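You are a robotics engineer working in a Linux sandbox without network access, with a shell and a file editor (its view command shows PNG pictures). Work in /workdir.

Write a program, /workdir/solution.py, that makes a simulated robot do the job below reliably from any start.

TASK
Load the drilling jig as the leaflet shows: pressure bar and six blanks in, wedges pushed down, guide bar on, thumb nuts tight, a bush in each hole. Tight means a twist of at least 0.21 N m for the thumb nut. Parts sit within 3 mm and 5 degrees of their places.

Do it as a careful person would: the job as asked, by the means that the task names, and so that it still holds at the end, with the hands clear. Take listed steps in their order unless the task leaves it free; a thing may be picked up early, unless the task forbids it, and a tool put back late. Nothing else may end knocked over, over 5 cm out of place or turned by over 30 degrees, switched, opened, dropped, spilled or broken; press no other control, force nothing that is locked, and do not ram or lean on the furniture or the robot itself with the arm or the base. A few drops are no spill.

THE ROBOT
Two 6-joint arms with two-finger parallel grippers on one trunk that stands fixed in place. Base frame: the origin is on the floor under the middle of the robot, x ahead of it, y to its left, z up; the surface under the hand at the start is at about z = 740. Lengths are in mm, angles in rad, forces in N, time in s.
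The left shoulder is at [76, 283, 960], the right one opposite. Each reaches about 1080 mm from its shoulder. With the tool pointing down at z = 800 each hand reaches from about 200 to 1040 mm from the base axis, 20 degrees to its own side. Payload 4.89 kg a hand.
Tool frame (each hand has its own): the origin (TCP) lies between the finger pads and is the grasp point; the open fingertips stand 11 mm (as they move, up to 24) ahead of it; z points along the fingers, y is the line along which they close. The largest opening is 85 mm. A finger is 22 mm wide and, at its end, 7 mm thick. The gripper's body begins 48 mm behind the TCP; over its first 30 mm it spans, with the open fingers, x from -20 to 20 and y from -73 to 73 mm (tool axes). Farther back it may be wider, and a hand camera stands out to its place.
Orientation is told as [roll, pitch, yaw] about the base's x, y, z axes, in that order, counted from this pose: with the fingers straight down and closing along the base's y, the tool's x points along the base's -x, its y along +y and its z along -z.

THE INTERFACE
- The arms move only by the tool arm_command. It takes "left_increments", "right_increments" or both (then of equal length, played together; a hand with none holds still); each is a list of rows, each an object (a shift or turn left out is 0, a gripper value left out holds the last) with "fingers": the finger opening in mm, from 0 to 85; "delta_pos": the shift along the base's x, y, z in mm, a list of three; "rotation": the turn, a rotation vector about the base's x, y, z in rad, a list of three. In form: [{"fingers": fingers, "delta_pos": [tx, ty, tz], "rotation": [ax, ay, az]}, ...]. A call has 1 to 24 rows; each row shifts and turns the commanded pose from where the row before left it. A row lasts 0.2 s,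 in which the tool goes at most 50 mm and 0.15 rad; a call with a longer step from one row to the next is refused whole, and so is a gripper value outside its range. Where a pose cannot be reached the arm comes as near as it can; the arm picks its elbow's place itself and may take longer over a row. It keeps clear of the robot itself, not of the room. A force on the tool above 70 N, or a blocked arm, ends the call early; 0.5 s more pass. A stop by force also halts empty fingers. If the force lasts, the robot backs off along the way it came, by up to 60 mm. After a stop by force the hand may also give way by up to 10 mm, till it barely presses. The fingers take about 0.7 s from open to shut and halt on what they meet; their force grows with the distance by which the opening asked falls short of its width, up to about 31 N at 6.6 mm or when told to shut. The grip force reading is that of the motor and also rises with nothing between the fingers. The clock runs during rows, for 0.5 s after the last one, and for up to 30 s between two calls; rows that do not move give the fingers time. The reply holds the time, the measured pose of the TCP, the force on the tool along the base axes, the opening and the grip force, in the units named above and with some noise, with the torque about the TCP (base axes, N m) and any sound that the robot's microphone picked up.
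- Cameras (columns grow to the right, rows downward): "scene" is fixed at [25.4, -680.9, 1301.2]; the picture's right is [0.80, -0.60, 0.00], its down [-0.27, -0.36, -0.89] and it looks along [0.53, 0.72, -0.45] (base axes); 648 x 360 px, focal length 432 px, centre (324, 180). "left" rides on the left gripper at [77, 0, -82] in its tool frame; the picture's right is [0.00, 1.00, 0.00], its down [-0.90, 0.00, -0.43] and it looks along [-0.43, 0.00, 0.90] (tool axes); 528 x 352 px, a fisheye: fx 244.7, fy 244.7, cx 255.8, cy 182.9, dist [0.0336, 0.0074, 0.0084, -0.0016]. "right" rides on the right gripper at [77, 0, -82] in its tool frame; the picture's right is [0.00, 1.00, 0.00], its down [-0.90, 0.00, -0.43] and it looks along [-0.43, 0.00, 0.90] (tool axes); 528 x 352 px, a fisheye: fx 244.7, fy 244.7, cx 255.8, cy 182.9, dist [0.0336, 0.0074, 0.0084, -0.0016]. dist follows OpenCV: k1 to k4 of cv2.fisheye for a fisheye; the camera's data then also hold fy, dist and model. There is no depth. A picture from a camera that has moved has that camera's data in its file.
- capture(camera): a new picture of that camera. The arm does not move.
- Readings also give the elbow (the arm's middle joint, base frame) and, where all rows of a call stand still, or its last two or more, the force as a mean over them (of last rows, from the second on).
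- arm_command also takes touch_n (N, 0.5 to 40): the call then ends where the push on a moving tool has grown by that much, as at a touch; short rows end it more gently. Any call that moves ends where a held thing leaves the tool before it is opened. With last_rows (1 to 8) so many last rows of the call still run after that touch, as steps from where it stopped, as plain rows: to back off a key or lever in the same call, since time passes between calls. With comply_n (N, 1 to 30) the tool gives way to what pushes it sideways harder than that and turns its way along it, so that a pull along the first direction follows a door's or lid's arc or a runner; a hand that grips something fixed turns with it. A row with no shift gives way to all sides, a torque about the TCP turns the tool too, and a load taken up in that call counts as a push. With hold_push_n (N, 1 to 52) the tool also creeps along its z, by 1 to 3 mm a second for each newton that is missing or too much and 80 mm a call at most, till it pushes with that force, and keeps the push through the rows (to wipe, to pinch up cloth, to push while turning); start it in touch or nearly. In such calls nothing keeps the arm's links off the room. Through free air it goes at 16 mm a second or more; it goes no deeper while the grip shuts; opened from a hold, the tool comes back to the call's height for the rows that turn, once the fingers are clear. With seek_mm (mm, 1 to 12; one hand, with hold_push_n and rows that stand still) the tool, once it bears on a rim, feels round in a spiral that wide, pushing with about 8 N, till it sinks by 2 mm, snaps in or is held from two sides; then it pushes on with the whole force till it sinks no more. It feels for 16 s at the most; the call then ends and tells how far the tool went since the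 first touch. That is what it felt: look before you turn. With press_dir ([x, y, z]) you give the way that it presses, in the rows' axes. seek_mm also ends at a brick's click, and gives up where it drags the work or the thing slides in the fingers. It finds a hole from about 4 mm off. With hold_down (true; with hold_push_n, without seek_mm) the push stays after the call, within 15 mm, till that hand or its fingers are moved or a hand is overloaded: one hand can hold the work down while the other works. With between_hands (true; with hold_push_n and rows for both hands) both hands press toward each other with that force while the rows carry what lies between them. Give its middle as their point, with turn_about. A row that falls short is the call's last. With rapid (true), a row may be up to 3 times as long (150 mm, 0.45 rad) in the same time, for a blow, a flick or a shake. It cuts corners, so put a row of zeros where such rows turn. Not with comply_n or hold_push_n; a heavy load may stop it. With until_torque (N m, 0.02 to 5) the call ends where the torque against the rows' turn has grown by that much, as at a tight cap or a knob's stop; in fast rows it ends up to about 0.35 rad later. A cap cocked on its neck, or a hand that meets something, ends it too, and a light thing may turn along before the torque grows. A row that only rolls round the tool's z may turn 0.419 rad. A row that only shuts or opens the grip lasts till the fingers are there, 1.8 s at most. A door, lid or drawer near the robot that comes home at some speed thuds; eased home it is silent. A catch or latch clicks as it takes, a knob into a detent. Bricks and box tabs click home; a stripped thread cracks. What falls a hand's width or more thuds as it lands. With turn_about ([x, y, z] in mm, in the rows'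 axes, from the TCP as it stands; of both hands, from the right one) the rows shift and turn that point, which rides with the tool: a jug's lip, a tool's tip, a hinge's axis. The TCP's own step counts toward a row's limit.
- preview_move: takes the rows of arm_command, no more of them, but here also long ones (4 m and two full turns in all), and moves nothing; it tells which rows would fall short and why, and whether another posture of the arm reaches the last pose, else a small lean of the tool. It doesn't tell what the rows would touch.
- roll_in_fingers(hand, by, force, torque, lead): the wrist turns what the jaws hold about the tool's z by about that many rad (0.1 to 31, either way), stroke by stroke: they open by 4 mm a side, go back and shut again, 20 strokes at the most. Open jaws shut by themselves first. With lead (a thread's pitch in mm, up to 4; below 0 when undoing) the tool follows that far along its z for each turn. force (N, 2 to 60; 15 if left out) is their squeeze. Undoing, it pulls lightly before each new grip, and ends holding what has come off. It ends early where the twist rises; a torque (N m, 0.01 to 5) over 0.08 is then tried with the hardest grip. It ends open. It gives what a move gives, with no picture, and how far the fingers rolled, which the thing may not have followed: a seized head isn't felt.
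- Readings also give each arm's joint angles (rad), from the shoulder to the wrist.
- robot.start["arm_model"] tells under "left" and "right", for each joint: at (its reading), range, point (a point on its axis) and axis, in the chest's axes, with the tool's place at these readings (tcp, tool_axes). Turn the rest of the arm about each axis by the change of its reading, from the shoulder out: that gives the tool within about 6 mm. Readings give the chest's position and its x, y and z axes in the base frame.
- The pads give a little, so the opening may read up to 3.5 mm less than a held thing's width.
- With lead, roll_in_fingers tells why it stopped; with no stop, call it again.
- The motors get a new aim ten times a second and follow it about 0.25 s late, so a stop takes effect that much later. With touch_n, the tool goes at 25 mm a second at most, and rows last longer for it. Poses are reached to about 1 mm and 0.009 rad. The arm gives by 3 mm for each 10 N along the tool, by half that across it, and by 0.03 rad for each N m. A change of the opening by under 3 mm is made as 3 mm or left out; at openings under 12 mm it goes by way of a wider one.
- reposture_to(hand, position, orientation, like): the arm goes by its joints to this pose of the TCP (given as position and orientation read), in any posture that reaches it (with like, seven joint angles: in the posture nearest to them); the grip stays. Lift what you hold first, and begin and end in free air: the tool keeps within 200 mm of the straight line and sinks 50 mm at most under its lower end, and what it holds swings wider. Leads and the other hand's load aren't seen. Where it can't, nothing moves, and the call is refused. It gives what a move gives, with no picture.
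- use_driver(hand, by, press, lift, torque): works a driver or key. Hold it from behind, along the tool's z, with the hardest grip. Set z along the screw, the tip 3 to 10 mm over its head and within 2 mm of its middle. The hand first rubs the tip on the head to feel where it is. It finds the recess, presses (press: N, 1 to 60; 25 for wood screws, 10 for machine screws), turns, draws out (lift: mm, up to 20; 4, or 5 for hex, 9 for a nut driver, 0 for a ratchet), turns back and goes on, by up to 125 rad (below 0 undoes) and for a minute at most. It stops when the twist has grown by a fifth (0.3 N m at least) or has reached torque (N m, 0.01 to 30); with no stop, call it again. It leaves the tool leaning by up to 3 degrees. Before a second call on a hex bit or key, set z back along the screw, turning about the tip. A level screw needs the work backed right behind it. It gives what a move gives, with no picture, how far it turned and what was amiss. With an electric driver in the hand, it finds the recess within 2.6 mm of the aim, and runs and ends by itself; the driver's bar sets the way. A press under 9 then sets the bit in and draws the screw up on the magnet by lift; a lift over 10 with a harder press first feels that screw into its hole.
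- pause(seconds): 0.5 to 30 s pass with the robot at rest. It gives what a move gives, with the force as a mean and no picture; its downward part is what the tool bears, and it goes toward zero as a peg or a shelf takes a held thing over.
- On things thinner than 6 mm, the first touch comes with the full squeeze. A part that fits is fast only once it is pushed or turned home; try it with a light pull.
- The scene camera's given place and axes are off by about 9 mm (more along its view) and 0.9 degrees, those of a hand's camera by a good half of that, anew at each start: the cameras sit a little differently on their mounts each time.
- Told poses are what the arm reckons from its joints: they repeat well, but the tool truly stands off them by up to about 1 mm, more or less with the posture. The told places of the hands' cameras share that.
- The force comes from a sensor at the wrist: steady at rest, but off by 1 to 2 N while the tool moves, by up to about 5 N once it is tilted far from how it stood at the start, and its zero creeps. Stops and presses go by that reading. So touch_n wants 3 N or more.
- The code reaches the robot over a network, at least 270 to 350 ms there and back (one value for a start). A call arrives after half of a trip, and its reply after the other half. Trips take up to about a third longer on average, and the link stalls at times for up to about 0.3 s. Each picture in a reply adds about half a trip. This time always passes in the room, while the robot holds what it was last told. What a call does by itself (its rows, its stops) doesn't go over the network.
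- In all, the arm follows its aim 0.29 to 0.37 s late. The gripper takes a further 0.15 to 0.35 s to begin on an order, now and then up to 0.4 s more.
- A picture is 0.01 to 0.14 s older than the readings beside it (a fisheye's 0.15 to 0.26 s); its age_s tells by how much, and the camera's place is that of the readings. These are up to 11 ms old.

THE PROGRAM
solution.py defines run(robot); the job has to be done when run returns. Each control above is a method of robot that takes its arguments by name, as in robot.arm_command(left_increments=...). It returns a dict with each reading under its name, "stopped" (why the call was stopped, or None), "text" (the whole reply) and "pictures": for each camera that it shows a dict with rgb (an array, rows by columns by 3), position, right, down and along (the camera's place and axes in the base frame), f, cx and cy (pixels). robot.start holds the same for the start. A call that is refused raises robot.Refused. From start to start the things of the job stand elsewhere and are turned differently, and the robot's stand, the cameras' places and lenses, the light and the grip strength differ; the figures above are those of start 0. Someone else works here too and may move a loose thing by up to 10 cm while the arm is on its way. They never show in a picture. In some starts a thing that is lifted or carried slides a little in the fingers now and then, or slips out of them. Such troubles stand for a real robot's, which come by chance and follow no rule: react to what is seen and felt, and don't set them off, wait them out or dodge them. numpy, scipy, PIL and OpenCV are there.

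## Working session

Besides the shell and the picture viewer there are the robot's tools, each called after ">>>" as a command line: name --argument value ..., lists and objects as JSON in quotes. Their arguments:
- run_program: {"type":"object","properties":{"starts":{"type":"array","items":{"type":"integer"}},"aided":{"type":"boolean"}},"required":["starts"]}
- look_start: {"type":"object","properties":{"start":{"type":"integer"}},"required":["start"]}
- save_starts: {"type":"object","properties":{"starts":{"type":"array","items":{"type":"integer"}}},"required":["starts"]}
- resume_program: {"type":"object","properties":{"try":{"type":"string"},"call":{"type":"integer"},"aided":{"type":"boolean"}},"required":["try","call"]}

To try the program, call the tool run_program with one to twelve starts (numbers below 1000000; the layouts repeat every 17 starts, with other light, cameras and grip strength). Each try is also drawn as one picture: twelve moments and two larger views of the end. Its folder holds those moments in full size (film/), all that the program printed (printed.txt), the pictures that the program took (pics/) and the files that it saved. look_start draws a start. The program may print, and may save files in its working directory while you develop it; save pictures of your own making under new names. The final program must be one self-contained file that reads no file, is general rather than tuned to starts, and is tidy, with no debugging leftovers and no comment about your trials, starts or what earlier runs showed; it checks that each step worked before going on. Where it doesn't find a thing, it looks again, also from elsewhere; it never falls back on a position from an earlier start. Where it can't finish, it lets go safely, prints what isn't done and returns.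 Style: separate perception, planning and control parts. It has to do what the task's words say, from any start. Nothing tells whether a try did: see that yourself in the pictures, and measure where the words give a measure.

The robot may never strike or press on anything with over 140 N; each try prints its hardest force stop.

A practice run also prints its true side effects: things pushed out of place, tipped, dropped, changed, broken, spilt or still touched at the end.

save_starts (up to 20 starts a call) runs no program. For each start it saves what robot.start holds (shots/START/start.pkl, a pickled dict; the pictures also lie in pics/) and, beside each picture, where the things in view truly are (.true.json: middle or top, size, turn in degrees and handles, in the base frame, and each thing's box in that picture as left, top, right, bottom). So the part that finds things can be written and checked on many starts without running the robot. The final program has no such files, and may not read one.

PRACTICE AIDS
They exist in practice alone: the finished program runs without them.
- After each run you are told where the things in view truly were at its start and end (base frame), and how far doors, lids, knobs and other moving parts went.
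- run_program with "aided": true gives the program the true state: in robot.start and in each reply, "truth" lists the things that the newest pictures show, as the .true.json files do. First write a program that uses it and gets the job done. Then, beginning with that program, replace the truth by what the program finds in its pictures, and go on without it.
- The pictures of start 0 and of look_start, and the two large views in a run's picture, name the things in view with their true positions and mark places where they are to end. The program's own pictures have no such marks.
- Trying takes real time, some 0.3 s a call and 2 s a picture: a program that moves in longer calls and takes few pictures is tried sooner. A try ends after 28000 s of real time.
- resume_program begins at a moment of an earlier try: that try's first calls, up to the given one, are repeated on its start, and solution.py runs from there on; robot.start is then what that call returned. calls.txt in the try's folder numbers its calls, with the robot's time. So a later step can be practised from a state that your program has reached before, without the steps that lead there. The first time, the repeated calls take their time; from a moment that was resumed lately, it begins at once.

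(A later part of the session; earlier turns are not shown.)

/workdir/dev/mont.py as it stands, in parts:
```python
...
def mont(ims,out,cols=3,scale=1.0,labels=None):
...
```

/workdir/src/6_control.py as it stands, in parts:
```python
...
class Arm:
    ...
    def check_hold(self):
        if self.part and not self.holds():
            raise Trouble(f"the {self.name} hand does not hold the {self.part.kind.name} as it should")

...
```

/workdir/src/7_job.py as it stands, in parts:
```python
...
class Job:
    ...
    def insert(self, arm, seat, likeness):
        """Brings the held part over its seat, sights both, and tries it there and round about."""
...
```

```bash
cd /workdir && ls dev && cat dev/hooks.py dev/build.sh dev/resume.py dev/ex_tail.py dev/ex_last.py; sed -n 1,80p dev/lib.py
```

```text
base0.py
base1.py
build.sh
cal
case206.pkl
case206.py
corr.py
cover.py
cover2.py
dbg55.py
dbg_grip.py
dbg_shove.py
dbg_shove2.py
ends.py
ex1.py
ex10.py
ex11.py
ex12.py
ex13.py
ex2.py
ex20.py
ex3.py
ex30.py
ex31.py
ex33.py
ex4.py
ex41.py
ex42.py
ex43.py
ex5.py
ex50.py
ex55.py
ex6.py
ex61.py
ex7.py
ex70.py
ex8.py
ex9.py
ex_askew.py
ex_last.py
ex_tail.py
g.sh
hooks.py
jigm.py
lib.py
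meas.py
mem.py
mont.py
p0.pkl
p1.pkl
p2.pkl
p3.pkl
resume.py
stats.py
stress.py
stress_real.py
t1.py
t10.py
t11.py
t12.py
t2.py
t3.py
t4.py
t5.py
t6.py
t7.py
t8.py
t9.py


# ---------------- development hooks ----------------
import pickle as _pickle, time as _time, traceback as _traceback
np.set_printoptions(precision=1, suppress=True, linewidth=220)
_D = dict(n=0, truth=[], t=0, log=[], job=None, prints=0, resume=None)
_NAMES = {'pressure bar': 'pressure bar', 'blank': 'slat blank', 'wedge': 'clamping wedge', 'guide bar': 'guide bar', 'bush': 'drill bush', 'thumb nut': 'thumb nut'}
_KINDS = {k.name: k for k in (JIG, LEAFLET, RACK, BOARD, BAR, BLANK, WEDGE, GUIDE, NUT, BUSH)}
_F = open('log.txt', 'w')
def _p(*a): _F.write(f"[{_D['n']} {_D['t']:.0f}s] " + ' '.join(map(str, a)) + '\n'); _F.flush()
_print = print
def print(*a):
    _p('PRINT', *a); _D['prints'] += 1
    if _D['prints'] < 6 or 'end' in a[0] or 'CRASH' in a[0] or 'not done' in a[0]: _print(_D['n'], *a)
class _Robot:
    def __init__(s, r):
        s._r = r; s.start = r.start; s.Refused = r.Refused
        if _D['resume']: s.start = {**_D['resume']['start'], **{k: v for k, v in r.start.items() if k != 'pictures'}}
    def __getattr__(s, name):
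        f = getattr(s._r, name)
        def call(**kw):
            r = f(**kw); _D['n'] += 1; _D['t'] = r.get('time', _D['t'])
            if 'truth' in r: _D['truth'] = r['truth']
            extra = [l for l in r['text'].split('\n') if not l.startswith(('left_', 'right_', 'time', 'chest', 'stopped', 'truth')) and 'stops so far' not in l and 'joints allow' not in l] if name != 'capture' else []
            if (r.get('stopped') and 'changed by as much' not in r['stopped']) or extra: _p('   !', name, r.get('stopped'), extra)
            return r
        return call
def _tr(body):
    T = [t for t in (_D['truth'] or []) if t['name'] == _NAMES.get(body.kind.name)]
    if not T: return ''
    t = min(T, key=lambda t: np.linalg.norm(body.middle - t['centre']))
    return f"err{body.middle - t['centre']} tilt{t['tilt']}"
def _yaw(p): return round(float(np.degrees(np.arctan2(p[1, 0], p[0, 0]))), 1)
def _hook(owner, name, after):
    f = owner[name] if isinstance(owner, dict) else getattr(owner, name)
    def g(*a, **k):
        r = f(*a, **k); after(r, *a, **k); return r
    if isinstance(owner, dict): owner[name] = g
    else: setattr(owner, name, g)
def _b(b): return b and (b.kind.name, b.pose.copy(), b.score)
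def _ub(b): return b and Body(_KINDS[b[0]], b[1].copy(), b[2])
def _state(j):
    w = j.world
    return dict(fix={k: _b(getattr(w, k)) for k in ('jig', 'leaflet', 'rack', 'board')}, loose=[_b(b) for b in w.loose], first=[_b(b) for b in w.first_parts],
                seated={SEATS.index(s): _b(b) for s, b in w.seated.items()},
                arms={a.name: dict(aim=a.aim, checks=a.checks.copy(), held=a.held, width=a.width, part=_b(a.part), camera=dict(a.camera.__dict__)) for a in j.arms})
def _restore(j, s):
    w = j.world
    for k, b in s['fix'].items(): setattr(w, k, _ub(b))
    w.loose = [_ub(b) for b in s['loose']]; w.first_parts = [_ub(b) for b in s['first']]; w.seated = {SEATS[i]: _ub(b) for i, b in s['seated'].items()}
    for a in j.arms:
        d = dict(s['arms'][a.name]); a.camera.__dict__.update(d.pop('camera')); a.part = _ub(d.pop('part')); a.__dict__.update(d)
    for hand, pic, opening in _D['resume'].get('views', []):
        v = View(dict(pic, rgb=cv2.imdecode(pic['rgb'], 1)), getattr(j, hand).camera, opening); w.first_views.append(v)
def _look(v, arm):
    v.n = _D['n']; j = _D['job']
    _D['log'].append(dict(n=v.n, hand=arm.name, opening=arm.opening, told=v.told, mount=arm.camera.mount, error=arm.camera.error, tint=arm.camera.bench_tint, truth=_D['truth'], fits=[],
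                          bodies=[_b(b) for b in j.world.bodies()], held=arm.part and (arm.part.kind.name, arm.held.copy()), state=_state(j)))
    v.entry = _D['log'][-1]
_hook(Arm, 'look', _look)
def _fit(r, body, views, doubt, *a):
    if len(views) == 1 or (0 < len(views) < 4 and a[1:]):
        for v in views: v.entry['fits'].append((body.kind.name, body.pose.copy(), r.pose, r.score))
        d = inverse(body.pose) @ r.pose
        if body.kind is not JIG: _p(f'   fit{len(views)} {body.kind.name} {r.score:.2f} d{r.middle - body.middle} r{np.degrees(rotation_vector(d[:3, :3]))} {_tr(r)}')
        else: _p(f'   jig {r.score:.2f} {r.pose[:3, 3]} {_yaw(r.pose)}')
_hook(globals(), 'fit_body', _fit)
def _held(r, kind, held, view, others):
    view.entry['fits'].append((kind.name, view.tool @ held, view.tool @ r[0], r[1]))
    pads = shift(z=fingertip(view.opening) - 8); d = inverse(pads) @ r[0] @ inverse(held) @ pads
    _p(f'   held {kind.name} {r[1]:.2f} w{view.opening} F{[a for a in _D['job'].arms if a.part][0].force} T{[a for a in _D['job'].arms if a.part][0].torque * 100}', '' if np.allclose(d, np.eye(4), atol=1e-4) else f'SLID d{d[:3, 3]} r{np.degrees(rotation_vector(d[:3, :3]))}', _tr(Body(kind, view.tool @ r[0])))
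_hook(globals(), 'fit_held', _held)
_hook(globals(), 'calibrate', lambda r, cam, far, close, jig: _p(f'calibrated {len(close)} {r.score:.2f} {r.pose[:3, 3]} {_yaw(r.pose)} mount {cam.error[:3, 3]} {1000 * rotation_vector(cam.error[:3, :3])}'))
_hook(globals(), 'find_lying', lambda r, kind, *a: _p('found', kind.name, ' '.join(f'{b.score:.2f}{b.middle[:2].round()}z{b.pose[2, 2]:.0f}' for b in r)))
_hook(globals(), 'find_racked', lambda r, *a: _p('racked', ' '.join(f'{b.kind.name[0]}{b.score:.2f}' for b in r)))
_hook(globals(), 'find_fixture', lambda r, *a: _p('fixture', r.kind.name, f'{r.score:.2f} {r.pose[:3, 3]} {_yaw(r.pose)}'))
_hook(World, 'is_foreign', lambda r, w, b: _p('   foreign', r, b.middle))
def _plan(r, job, parts, ways):
    if not r: return parts and _p('NOPLAN', [(b.kind.name, b.middle) for b in parts])
    part, arm, m, make = r; way = getattr(make, '__name__', 'seat'); a, b = m.pick.pose @ m.grip.tool, m.place.pose @ m.grip.tool
    _p(f"PLAN {part.kind.name} {make.args[0].x if way == 'seat' else ''} {arm.name} {way} from {part.middle} cost {m.grip.cost:.1f} {m.pick.cost:.1f} {m.place.cost:.1f} yaw {np.degrees(arm.reach.coordinates(a)[3]):.0f}>{np.degrees(arm.reach.coordinates(b)[3]):.0f} slant {np.degrees(slant(a)):.0f}>{np.degrees(slant(b)):.0f} open {m.pick.opening} {m.place.opening}")
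_hook(Job, 'plan', _plan)
_hook(Arm, 'feel', lambda r, arm, goal, **k: _p(f'   feel {r} rest{arm.pose[:3, 3] - goal[:3, 3]} rot{np.degrees(rotation_vector(arm.pose[:3, :3] @ goal[:3, :3].T))} F{arm.force} w{arm.opening}'))
_hook(Arm, 'press', lambda r, arm, force: _p(f'   press {r} tip {arm.pose[2, 3] - fingertip(0):.1f} F{arm.force}'))
_hook(Arm, 'screw', lambda r, arm, *a: _p(f'   screw {r} z{(arm.pose @ arm.held)[2, 3]:.1f} F{arm.force} w{arm.opening}'))
_hook(Arm, 'seek', lambda r, arm, *a: _p(f'   seek {r} {(arm.pose @ arm.held)[:3, 3]} F{arm.force}'))
_hook(Arm, 'is_caught', lambda r, arm: _p('   CAUGHT', r))
_hook(World, 'find_in_seat', lambda r, *a: _p('   in seat', [(b.middle, round(b.score, 2)) for b in r]))
_hook(World, 'shows_seated', lambda r, w, seat, views: r or _p('   NOT SHOWN', seat.kind.name, seat.x))
_hook(Arm, 'rub', lambda r, arm, *a: _p(f'   rub {(arm.pose @ arm.held)[:3, 3]} {_yaw(arm.pose)} F{arm.force} T{arm.torque * 100}'))
def _read(r, arm, reply): arm.torque = np.array(reply[f'{arm.name}_torque'])
_hook(Arm, 'read', _read)
_hook(Job, 'feel_for_stop', lambda r, job, arm, tool: _p('   stop', (r - tool)[:3, 3]))
def _init(r, job, robot):
    _D.update(job=job)
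    if _D['resume']: _restore(job, _D['resume']['state']); _D['n'] = _D['resume']['n']
_hook(Job, '__init__', _init)
_run = run
def run(robot):
    t = _time.process_time(); wrapped = _Robot(robot)
    start = {**wrapped.start, 'pictures': {k: {**p, 'rgb': None} for k, p in wrapped.start['pictures'].items()}}
    try: _run(wrapped)
    except Exception: print('CRASH ' + _traceback.format_exc())
    print('end; cpu', round(_time.process_time() - t), 'seated', len(_D['job'].world.seated))
    _pickle.dump(_D['log'], open('log.pkl', 'wb')); _pickle.dump(start, open('start.pkl', 'wb'))
#!/bin/bash
# build.sh final | dev [extra.py]
cd /workdir
cat src/[0-9]_*.py > solution.py
if [ "$1" = dev ]; then cat dev/hooks.py ${2:-} >> solution.py; fi
python3 -m py_compile solution.py && wc -l solution.py
"""resume.py RUN CALL [extra.py] [views]: builds a dev solution that goes on from the picture taken at that call."""
import sys,base64,subprocess
exec(open('/workdir/dev/lib.py').read())
name,n=sys.argv[1],int(sys.argv[2]); L=run_log(name)
R=dict(n=n,state=L[n]['state'],start=pickle.load(open(run_dir(name)+'/start.pkl','rb')))
if 'views' in sys.argv:
    R['views']=[(e['hand'],dict(json.load(open(e['file']+'.json')),rgb=cv2.imencode('.jpg',cv2.imread(e['file']+'.png')[...,::-1],[1,93])[1]),e['opening']) for e in L.values() if not e['state']['fix']['rack']]
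extra=open(sys.argv[3]).read() if len(sys.argv)>3 and sys.argv[3].endswith('.py') else ''
open('/tmp/extra.py','w').write(f"import base64 as _b64\n_D['resume']=_pickle.loads(_b64.b64decode({base64.b64encode(pickle.dumps(R))!r}))\nJob.take_stock=lambda self: None\n"+extra)
subprocess.run(['/workdir/dev/build.sh','dev','/tmp/extra.py'])


_steps = Job.steps
Job.steps = lambda self: _steps(self)[-7:]
_steps = Job.steps
Job.steps = lambda self: [*[('f', partial(self.fill, s)) for s in SEATS if s not in self.world.seated], _steps(self)[-1]]
"""Load the program's sections into this namespace, for offline tests."""
import glob,os,pickle,sys,time
sys.path.insert(0,'/workdir/dev')
for _f in sorted(glob.glob('/workdir/src/[0-9]_*.py')): exec(compile(open(_f).read(),_f,'exec'))
from mont import mont
np.set_printoptions(precision=2,suppress=True,linewidth=200)
def survey_log(layout):
    return pickle.load(open(glob.glob(f'/workdir/runs/01[89]_start{layout+17}/log.pkl')[0],'rb'))
def tool_of(r,h): return frame(Rotation.from_euler('xyz',r[h+'_orientation']).as_matrix()@np.diag([-1.,1,-1]),r[h+'_position'])
def survey_views(k):
    L=survey_log(k); S=L[0]['state']
    cams={h:Camera(L[0]['reply']['pictures'][h],tool_of(S,h)) for h in('left','right')}
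    V={h:[View(e['reply']['pictures'][h],cams[h],85) for e in L[1:] if h in e['reply']['pictures']] for h in cams}
    return L,cams,V
def yaw_of(p): return np.degrees(np.arctan2(p[1,0],p[0,0]))
def overlay(view,bodies,K=2,crop=None,others=None):
    im=cv2.resize(view.rgb[...,::-1],None,fx=K,fy=K,interpolation=cv2.INTER_CUBIC)
    for b in bodies:
        rel=inverse(view.pose)@b.pose
        p,_,_=view.outline(b.shape,rel,[o for o in (bodies if others is None else others) if o is not b])
        for q in np.rint((view.pixels(carry(rel,p))+.5)*K-.5).astype(int): im[q[1],q[0]]=(255,0,255)
    if crop is not None:
        c=np.rint(view.project(np.array([crop[0]]))[0]).astype(int); r=crop[1]
        im=cv2.copyMakeBorder(im,*[r*K]*4,cv2.BORDER_CONSTANT); c=np.clip(c,0,[527,351]); im=im[c[1]*K:(c[1]+2*r)*K,c[0]*K:(c[0]+2*r)*K]
    return im
def survey_cal(k):
    L,cams,V=survey_views(k); C=pickle.load(open(f'/workdir/dev/cal/{k}.pkl','rb'))
    for h in cams:
        cams[h].error=C[h][1]; cams[h].calibrated=True
        for v in V[h]: v.mask_hand(); v.tints
    T={}
    for e in L:
        for t in e['reply'].get('truth',[]): T[t['name'],tuple(t['centre'])]=t
    return V['right']+V['left'],Body(JIG,C['right'][0]),list(T.values())
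KINDS={k.name:k for k in(JIG,LEAFLET,RACK,BOARD,BAR,BLANK,WEDGE,GUIDE,NUT,BUSH)}
def bodies_of(k): return [Body(KINDS[n],p,s) for n,p,s in pickle.load(open(f'/workdir/dev/cal/b{k}.pkl','rb'))]
import json
def run_dir(name): return glob.glob(f'/workdir/runs/*{name}')[-1] if not os.path.isdir(name) else name
def run_log(name):
    L=pickle.load(open(run_dir(name)+'/log.pkl','rb'))
    fs=sorted((f[:-4] for f in glob.glob(run_dir(name)+'/pics/*.png') if not os.path.basename(f).startswith('000')),key=lambda f:int(os.path.basename(f).split('_')[0]))
    for e,f in zip(L,fs[len(fs)-len(L):]): e['file']=f
    return {e['n']:e for e in L}
def view_of(name,e):
    base=e['file']
    pic=json.load(open(base+'.json')); pic['rgb']=cv2.imread(base+'.png')[...,::-1].copy()
    cam=Camera(pic,np.eye(4)); cam.mount=e['mount']; cam.error=e['error']; cam.calibrated=not np.allclose(e['error'],np.eye(4)); cam.bench_tint=e['tint']
    v=View(pic,cam,e['opening']); v.told=e['told']; v.tool=v.told@inverse(cam.mount); v.mask_hand(); return v
def known_of(e): return [Body(KINDS[n],p,s) for n,p,s in e['bodies']]
def show(name,ns,out='/tmp/o.png',K=2,crop=None,cols=2,plain=False):
    L=run_log(name); ims=[]
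    for n in ns:
        e=L[n]; v=view_of(name,e); B=[Body(KINDS[k],b,s) for k,a,b,s in e['fits']]
        c=None if crop is None else (B[-1].middle,crop)
        ims.append(overlay(v,[] if plain else B,K,c))
    mont(ims,out,cols,1.0,[str(n) for n in ns])
NAMES={'pressure bar':'pressure bar','blank':'slat blank','wedge':'clamping wedge','guide bar':'guide bar','bush':'drill bush','thumb nut':'thumb nut'}
def truth_of(e,body):
    T=[t for t in e['truth'] if t['name']==NAMES.get(body.kind.name)]
    return min(T,key=lambda t:np.linalg.norm(body.middle-t['centre'])) if T else None
```

```bash
cd /workdir && awk 'NR>=175 && NR<=260' runs/059_start215/calls.txt | tr '\n' ';' ; echo; ls runs/059_start215/pics | wc -l; ls runs/059_start215/pics | tr '\n' ' '
```

```text
175 435.4 s arm_command;176 435.7 s capture;177 437.7 s arm_command;178 440.2 s arm_command;179 441.8 s arm_command;180 444.3 s arm_command;181 445.7 s arm_command;182 450.1 s arm_command;183 450.5 s capture;184 452.8 s arm_command;185 458.5 s arm_command;186 460.2 s arm_command;187 461.8 s arm_command;188 464.3 s arm_command;189 466.3 s arm_command;190 469.6 s arm_command;191 474.6 s arm_command;192 476.9 s arm_command;193 478.9 s arm_command;194 480.6 s arm_command;195 482.3 s arm_command;196 484.9 s arm_command;197 486.7 s arm_command;198 489.6 s arm_command;199 494.5 s arm_command;200 497.1 s arm_command;201 499.0 s arm_command;202 500.8 s arm_command;203 503.3 s arm_command;204 505.1 s arm_command;205 508.0 s arm_command;206 513.1 s arm_command;207 515.6 s arm_command;208 517.6 s arm_command;209 519.3 s arm_command;210 521.9 s arm_command;211 523.7 s arm_command;212 526.6 s arm_command;213 531.5 s arm_command;214 533.9 s arm_command;215 535.8 s arm_command;216 537.6 s arm_command;217 540.1 s arm_command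;218 544.4 s arm_command;219 547.8 s arm_command;220 548.1 s capture;221 550.1 s arm_command;222 555.0 s arm_command;223 557.2 s arm_command;224 559.3 s arm_command;225 559.7 s capture;226 561.7 s arm_command;227 565.8 s arm_command;228 568.2 s arm_command;229 570.7 s arm_command;230 572.0 s arm_command;231 577.5 s arm_command;232 577.8 s capture;233 580.0 s arm_command;234 585.5 s arm_command;235 591.1 s arm_command;236 592.4 s arm_command;237 594.4 s arm_command;238 596.9 s arm_command;239 597.3 s capture;240 599.7 s arm_command;241 600.1 s capture;242 604.2 s arm_command;243 604.6 s capture;244 608.7 s arm_command;245 609.1 s capture;246 615.3 s arm_command;247 617.0 s arm_command;248 617.4 s capture;249 621.5 s arm_command;250 621.9 s capture;251 626.0 s arm_command;252 626.4 s capture;253 632.3 s arm_command;254 632.6 s capture;255 635.6 s arm_command;256 635.9 s capture;257 639.1 s arm_command;258 639.4 s capture;259 642.1 s arm_command;260 642.5 s capture;
518
000_left.json 000_left.png 000_right.json 000_right.png 000_scene.json 000_scene.png 004_right.json 004_right.png 006_right.json 006_right.png 009_right.json 009_right.png 011_right.json 011_right.png 015_left.json 015_left.png 018_left.json 018_left.png 020_left.json 020_left.png 023_left.json 023_left.png 026_left.json 026_left.png 029_left.json 029_left.png 031_left.json 031_left.png 034_left.json 034_left.png 036_left.json 036_left.png 039_left.json 039_left.png 043_right.json 043_right.png 046_right.json 046_right.png 048_right.json 048_right.png 051_right.json 051_right.png 053_right.json 053_right.png 057_right.json 057_right.png 066_right.json 066_right.png 076_right.json 076_right.png 080_left.json 080_left.png 088_left.json 088_left.png 095_left.json 095_left.png 099_left.json 099_left.png 107_left.json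 107_left.png 115_left.json 115_left.png 118_left.json 118_left.png 126_left.json 126_left.png 133_left.json 133_left.png 137_left.json 137_left.png 145_left.json 145_left.png 151_left.json 151_left.png 155_left.json 155_left.png 163_left.json 163_left.png 170_left.json 170_left.png 173_left.json 173_left.png 181_left.json 181_left.png 188_left.json 188_left.png 194_left.json 194_left.png 202_left.json 202_left.png 211_left.json 211_left.png 219_left.json 219_left.png 259_right.json 259_right.png 264_right.json 264_right.png 272_right.json 272_right.png 280_right.json 280_right.png 282_right.json 282_right.png 284_right.json 284_right.png 286_right.json 286_right.png 289_right.json 289_right.png 291_right.json 291_right.png 294_right.json 294_right.png 296_right.json 296_right.png 298_right.json 298_right.png 300_right.json 300_right.png 302_right.json 302_right.png 305_left.json 305_left.png 307_left.json 307_left.png 309_left.json 309_left.png 311_left.json 311_left.png 315_right.json 315_right.png 317_right.json 317_right.png 319_right.json 319_right.png 321_right.json 321_right.png 323_right.json 323_right.png 325_right.json 325_right.png 327_right.json 327_right.png 330_left.json 330_left.png 333_left.json 333_left.png 335_left.json 335_left.png 337_left.json 337_left.png 340_right.json 340_right.png 342_right.json 342_right.png 344_right.json 344_right.png 347_right.json 347_right.png 349_right.json 349_right.png 351_right.json 351_right.png 353_right.json 353_right.png 356_left.json 356_left.png 358_left.json 358_left.png 360_left.json 360_left.png 362_left.json 362_left.png 366_right.json 366_right.png 368_right.json 368_right.png 370_right.json 370_right.png 372_right.json 372_right.png 374_right.json 374_right.png 376_right.json 376_right.png 378_right.json 378_right.png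 381_left.json 381_left.png 383_left.json 383_left.png 385_left.json 385_left.png 387_left.json 387_left.png 391_right.json 391_right.png 393_right.json 393_right.png 395_right.json 395_right.png 397_right.json 397_right.png 399_right.json 399_right.png 401_right.json 401_right.png 403_right.json 403_right.png 406_left.json 406_left.png 408_left.json 408_left.png 410_left.json 410_left.png 412_left.json 412_left.png 416_right.json 416_right.png 418_right.json 418_right.png 420_right.json 420_right.png 422_right.json 422_right.png 424_right.json 424_right.png 426_right.json 426_right.png 428_right.json 428_right.png 431_left.json 431_left.png 433_left.json 433_left.png 435_left.json 435_left.png 437_left.json 437_left.png 441_right.json 441_right.png 443_right.json 443_right.png 445_right.json 445_right.png 447_right.json 447_right.png 449_right.json 449_right.png 451_right.json 451_right.png 453_right.json 453_right.png 456_left.json 456_left.png 458_left.json 458_left.png 460_left.json 460_left.png 462_left.json 462_left.png 466_right.json 466_right.png 468_right.json 468_right.png 470_right.json 470_right.png 472_right.json 472_right.png 474_right.json 474_right.png 476_right.json 476_right.png 478_right.json 478_right.png 481_left.json 481_left.png 483_left.json 483_left.png 485_left.json 485_left.png 487_left.json 487_left.png 491_right.json 491_right.png 493_right.json 493_right.png 495_right.json 495_right.png 497_right.json 497_right.png 499_right.json 499_right.png 501_right.json 501_right.png 503_right.json 503_right.png 506_left.json 506_left.png 508_left.json 508_left.png 510_left.json 510_left.png 512_left.json 512_left.png 516_right.json 516_right.png 518_right.json 518_right.png 520_right.json 520_right.png 522_right.json 522_right.png 524_right.json 524_right.png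 526_right.json 526_right.png 528_right.json 528_right.png 531_left.json 531_left.png 533_left.json 533_left.png 535_left.json 535_left.png 537_left.json 537_left.png 541_right.json 541_right.png 543_right.json 543_right.png 545_right.json 545_right.png 547_right.json 547_right.png 549_right.json 549_right.png 551_right.json 551_right.png 553_right.json 553_right.png 556_left.json 556_left.png 558_left.json 558_left.png 560_left.json 560_left.png 562_left.json 562_left.png 565_right.json 565_right.png 567_right.json 567_right.png 570_right.json 570_right.png 572_right.json 572_right.png 574_right.json 574_right.png 576_right.json 576_right.png 578_right.json 578_right.png 581_left.json 581_left.png 583_left.json 583_left.png 585_left.json 585_left.png 587_left.json 587_left.png 590_right.json 590_right.png 592_right.json 592_right.png 594_right.json 594_right.png 598_right.json 598_right.png 606_right.json 606_right.png 608_right.json 608_right.png 610_right.json 610_right.png 612_right.json 612_right.png 614_right.json 614_right.png 616_right.json 616_right.png 618_right.json 618_right.png 621_left.json 621_left.png 623_left.json 623_left.png 625_left.json 625_left.png 627_left.json 627_left.png 631_right.json 631_right.png 633_right.json 633_right.png 635_right.json 635_right.png 637_right.json 637_right.png 639_right.json 639_right.png 641_right.json 641_right.png 643_right.json 643_right.png 646_left.json 646_left.png 648_left.json 648_left.png 650_left.json 650_left.png 652_left.json 652_left.png 655_right.json 655_right.png 657_right.json 657_right.png 659_right.json 659_right.png 662_right.json 662_right.png 664_right.json 664_right.png 666_right.json 666_right.png 668_right.json 668_right.png 671_left.json 671_left.png 673_left.json 673_left.png 675_left.json 675_left.png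 677_left.json 677_left.png 680_right.json 680_right.png 682_right.json 682_right.png 684_right.json 684_right.png 686_right.json 686_right.png 688_right.json 688_right.png 690_right.json 690_right.png 692_right.json 692_right.png 695_left.json 695_left.png 697_left.json 697_left.png 700_left.json 700_left.png 702_left.json 702_left.png 705_right.json 705_right.png 707_right.json 707_right.png 709_right.json 709_right.png 711_right.json 711_right.png 713_right.json 713_right.png 715_right.json 715_right.png 717_right.json 717_right.png 720_left.json 720_left.png 722_left.json 722_left.png 724_left.json 724_left.png 726_left.json 726_left.png 729_right.json 729_right.png 731_right.json 731_right.png 734_right.json 734_right.png 736_right.json 736_right.png 738_right.json 738_right.png 740_right.json 740_right.png 742_right.json 742_right.png 745_left.json 745_left.png 747_left.json 747_left.png 749_left.json 749_left.png 751_left.json 751_left.png 754_right.json 754_right.png 756_right.json 756_right.png 758_right.json 758_right.png 
```

```bash
cd /workdir && cat dev/mont.py; python3 - <<'EOF'
import sys; sys.path.insert(0,'dev')
from mont import mont
import cv2
ns=[259,264,272,280,282,284]
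ims=[cv2.resize(cv2.imread(f'runs/059_start215/pics/{n:03d}_right.png'),None,fx=1.8,fy=1.8,interpolation=cv2.INTER_CUBIC) for n in ns]
mont(ims,'/tmp/o.png',2,1.0,[str(n) for n in ns])
EOF
```

```text
import sys,cv2,numpy as np,glob
def mont(ims,out,cols=3,scale=1.0,labels=None):
    ims=[cv2.resize(i,None,fx=scale,fy=scale,interpolation=cv2.INTER_CUBIC if scale>1 else cv2.INTER_AREA) if scale!=1 else i.copy() for i in ims]
    H=max(i.shape[0] for i in ims);W=max(i.shape[1] for i in ims)
    rows=-(-len(ims)//cols)
    M=np.zeros((rows*H,cols*W,3),np.uint8)
    for k,i in enumerate(ims):
        y,x=k//cols*H,k%cols*W
        M[y:y+i.shape[0],x:x+i.shape[1]]=i
        if labels: cv2.putText(M,str(labels[k]),(x+4,y+14),0,0.45,(0,255,255),1)
    cv2.imwrite(out,M)
if __name__=='__main__':
    out,cols,scale=sys.argv[1],int(sys.argv[2]),float(sys.argv[3])
    fs=sys.argv[4:]
    mont([cv2.imread(f) for f in fs],out,cols,scale,[f.split('/')[-1] for f in fs])
```

View /tmp/o.png

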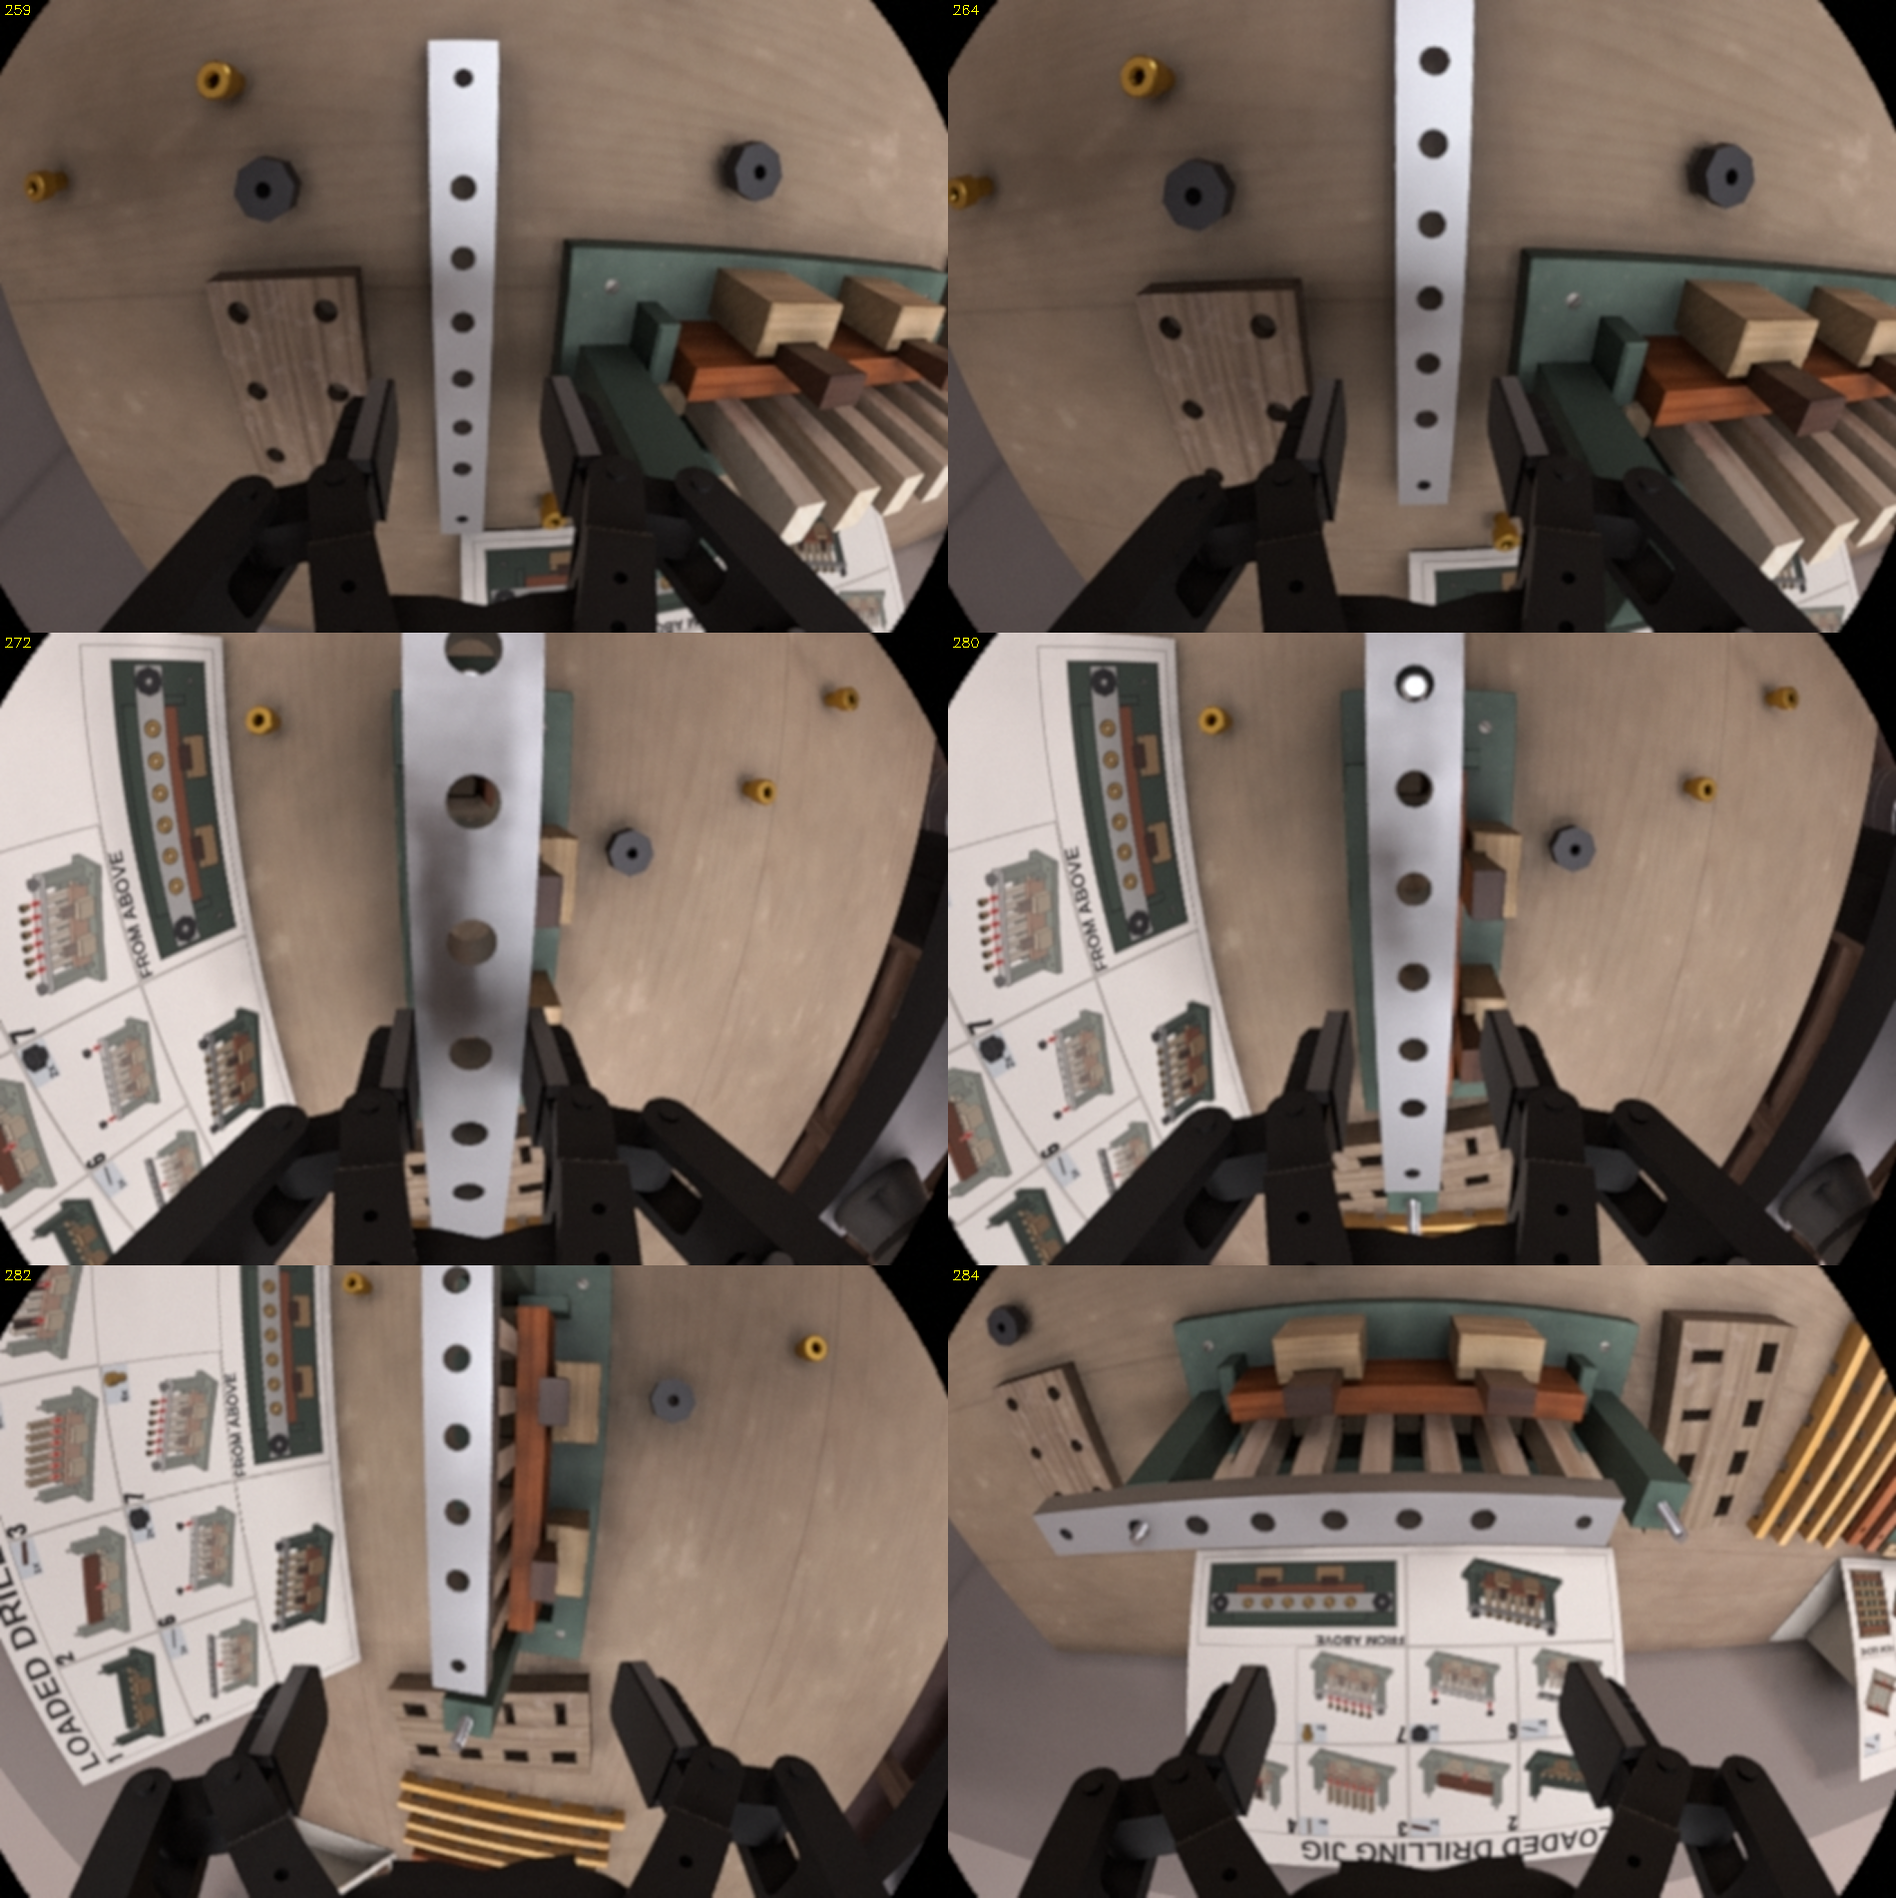

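```bash
cd /workdir && for d in runs/0[3-5]*; do if [ -f $d/log.txt ]; then n=$(grep -c "PRINT trouble" $d/log.txt); if [ $n -gt 0 ]; then echo "$(basename $d): $(grep -B60 'PRINT trouble' $d/log.txt | grep -E 'PLAN|PRINT trouble' | grep -B1 'PRINT trouble' | grep -v '^--' | sed -E 's/\[([0-9]+) [0-9]+s\]/\1/; s/ cost.*//; s/PRINT trouble: //; s/the (right|left) (arm|hand) //; s/; the commanded.*//; s/did not arrive: stopped in //; s/\((right|left) hand\): the held thing//; s/ as it should//' | head -6 | tr '\n' '|' | cut -c1-330)"; fi; fi; done | tail -70
```

```text
030_start39: 237 did not arrive: None|
031_start39: 235 did not arrive: None|
032_start44: 43 PLAN bush  right put_aside from [707.5  29.  753. ]|55 there is no room to grip the bush|55 there is no room to grip the bush|55 there is no room to grip the bush|55 there is no room to grip the bush|55 there is no room to grip the bush|
032_start45: 206 PLAN guide bar 0 right seat from [ 678.6 -189.9  748. ]|225 row 6  left the tool|250 there is no room to grip the guide bar|250 there is no room to grip the guide bar|250 there is no room to grip the guide bar|250 there is no room to grip the guide bar|
032_start46: 340 PLAN bush 85 right seat from [ 787.8 -213.4  753. ]|348 row 9  left the tool|
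032_start56: 346 PLAN bush -17 left seat from [787.5  64.3 753. ]|354 row 5  left the tool|437 PLAN bush 51 right seat from [ 460.2 -234.2  753. ]|490 the bush does not go in|
044_start50: 206 PLAN guide bar 0 right seat from [ 619.  -149.7  748. ]|213 row 6  left the tool|221 PLAN guide bar 0 right seat from [ 619.1 -153.1  748. ]|225 the fingers met something over the guide bar|249 PLAN thumb nut -135.1 right seat from [ 403.5 -194.2  750. ]|261 did not arrive: None|
044_start55: 43 PLAN bush  right put_aside from [716.3 -22.5 753. ]|50 row 4  left the tool|
044_start61: 304 PLAN bush  right put_aside from [ 400.  -320.   748.7]|313 did not arrive: None|316 did not arrive: None|319 did not arrive: None|322 did not arrive: None|325 did not arrive: None|
048_start58: 228 PLAN guide bar 0 right seat from [ 623.4 -231.3  748. ]|235 does not hold the guide bar|
049_start44: 473 NOPLAN [('bush', array([695.8, -84.9, 748.7]))]|473 there is no room to grip the bush|473 NOPLAN [('bush', array([695.8, -84.9, 748.7]))]|473 there is no room to grip the bush|473 NOPLAN [('bush', array([695.8, -84.9, 748.7]))]|473 there is no room to grip the bush|
049_start50: 41 PLAN pressure bar 0 right seat from [404.5  61.1 765. ]|47 does not hold the pressure bar|345 PLAN bush 51 right seat from [ 599.6 -321.7  753. ]|351 does not hold the bush|359 PLAN bush 51 right seat from [ 757.3 -303.8  753. ]|428 no bush is to be found|
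049_start55: 349 NOPLAN [('bush', array([ 711.3, -105. ,  748.7]))]|349 there is no room to grip the bush|349 NOPLAN [('bush', array([ 711.3, -105. ,  748.7]))]|349 there is no room to grip the bush|349 NOPLAN [('bush', array([ 711.3, -105. ,  748.7]))]|349 there is no room to grip the bush|
052_start42: 98 PLAN bush  right put_aside from [ 570.9 -478.9  748.7]|103 does not hold the bush|112 PLAN bush  right put_aside from [ 569.1 -478.6  748.7]|117 does not hold the bush|164 PLAN bush  right put_aside from [ 571.7 -479.2  748.7]|169 does not hold the bush|
054_start100: 106 PLAN blank -17 left seat from [764.  238.7 806. ]|160 the blank does not go in|
056_start109: 334 PLAN bush 17 right seat from [ 579.6 -324.5  753. ]|342 row 6  left the tool|
056_start110: 303 PLAN guide bar 0 right seat from [ 609.7 -205.3  748. ]|310 does not hold the guide bar|369 PLAN bush -85 right seat from [ 570. -480.  753.]|377 row 11  left the tool|
056_start114: 303 PLAN bush -17 right seat from [ 721.8 -241.   753. ]|311 row 4  left the tool|
056_start115: 242 PLAN guide bar 0 right seat from [ 678.3 -189.7  748. ]|247 the fingers met something over the guide bar|
```

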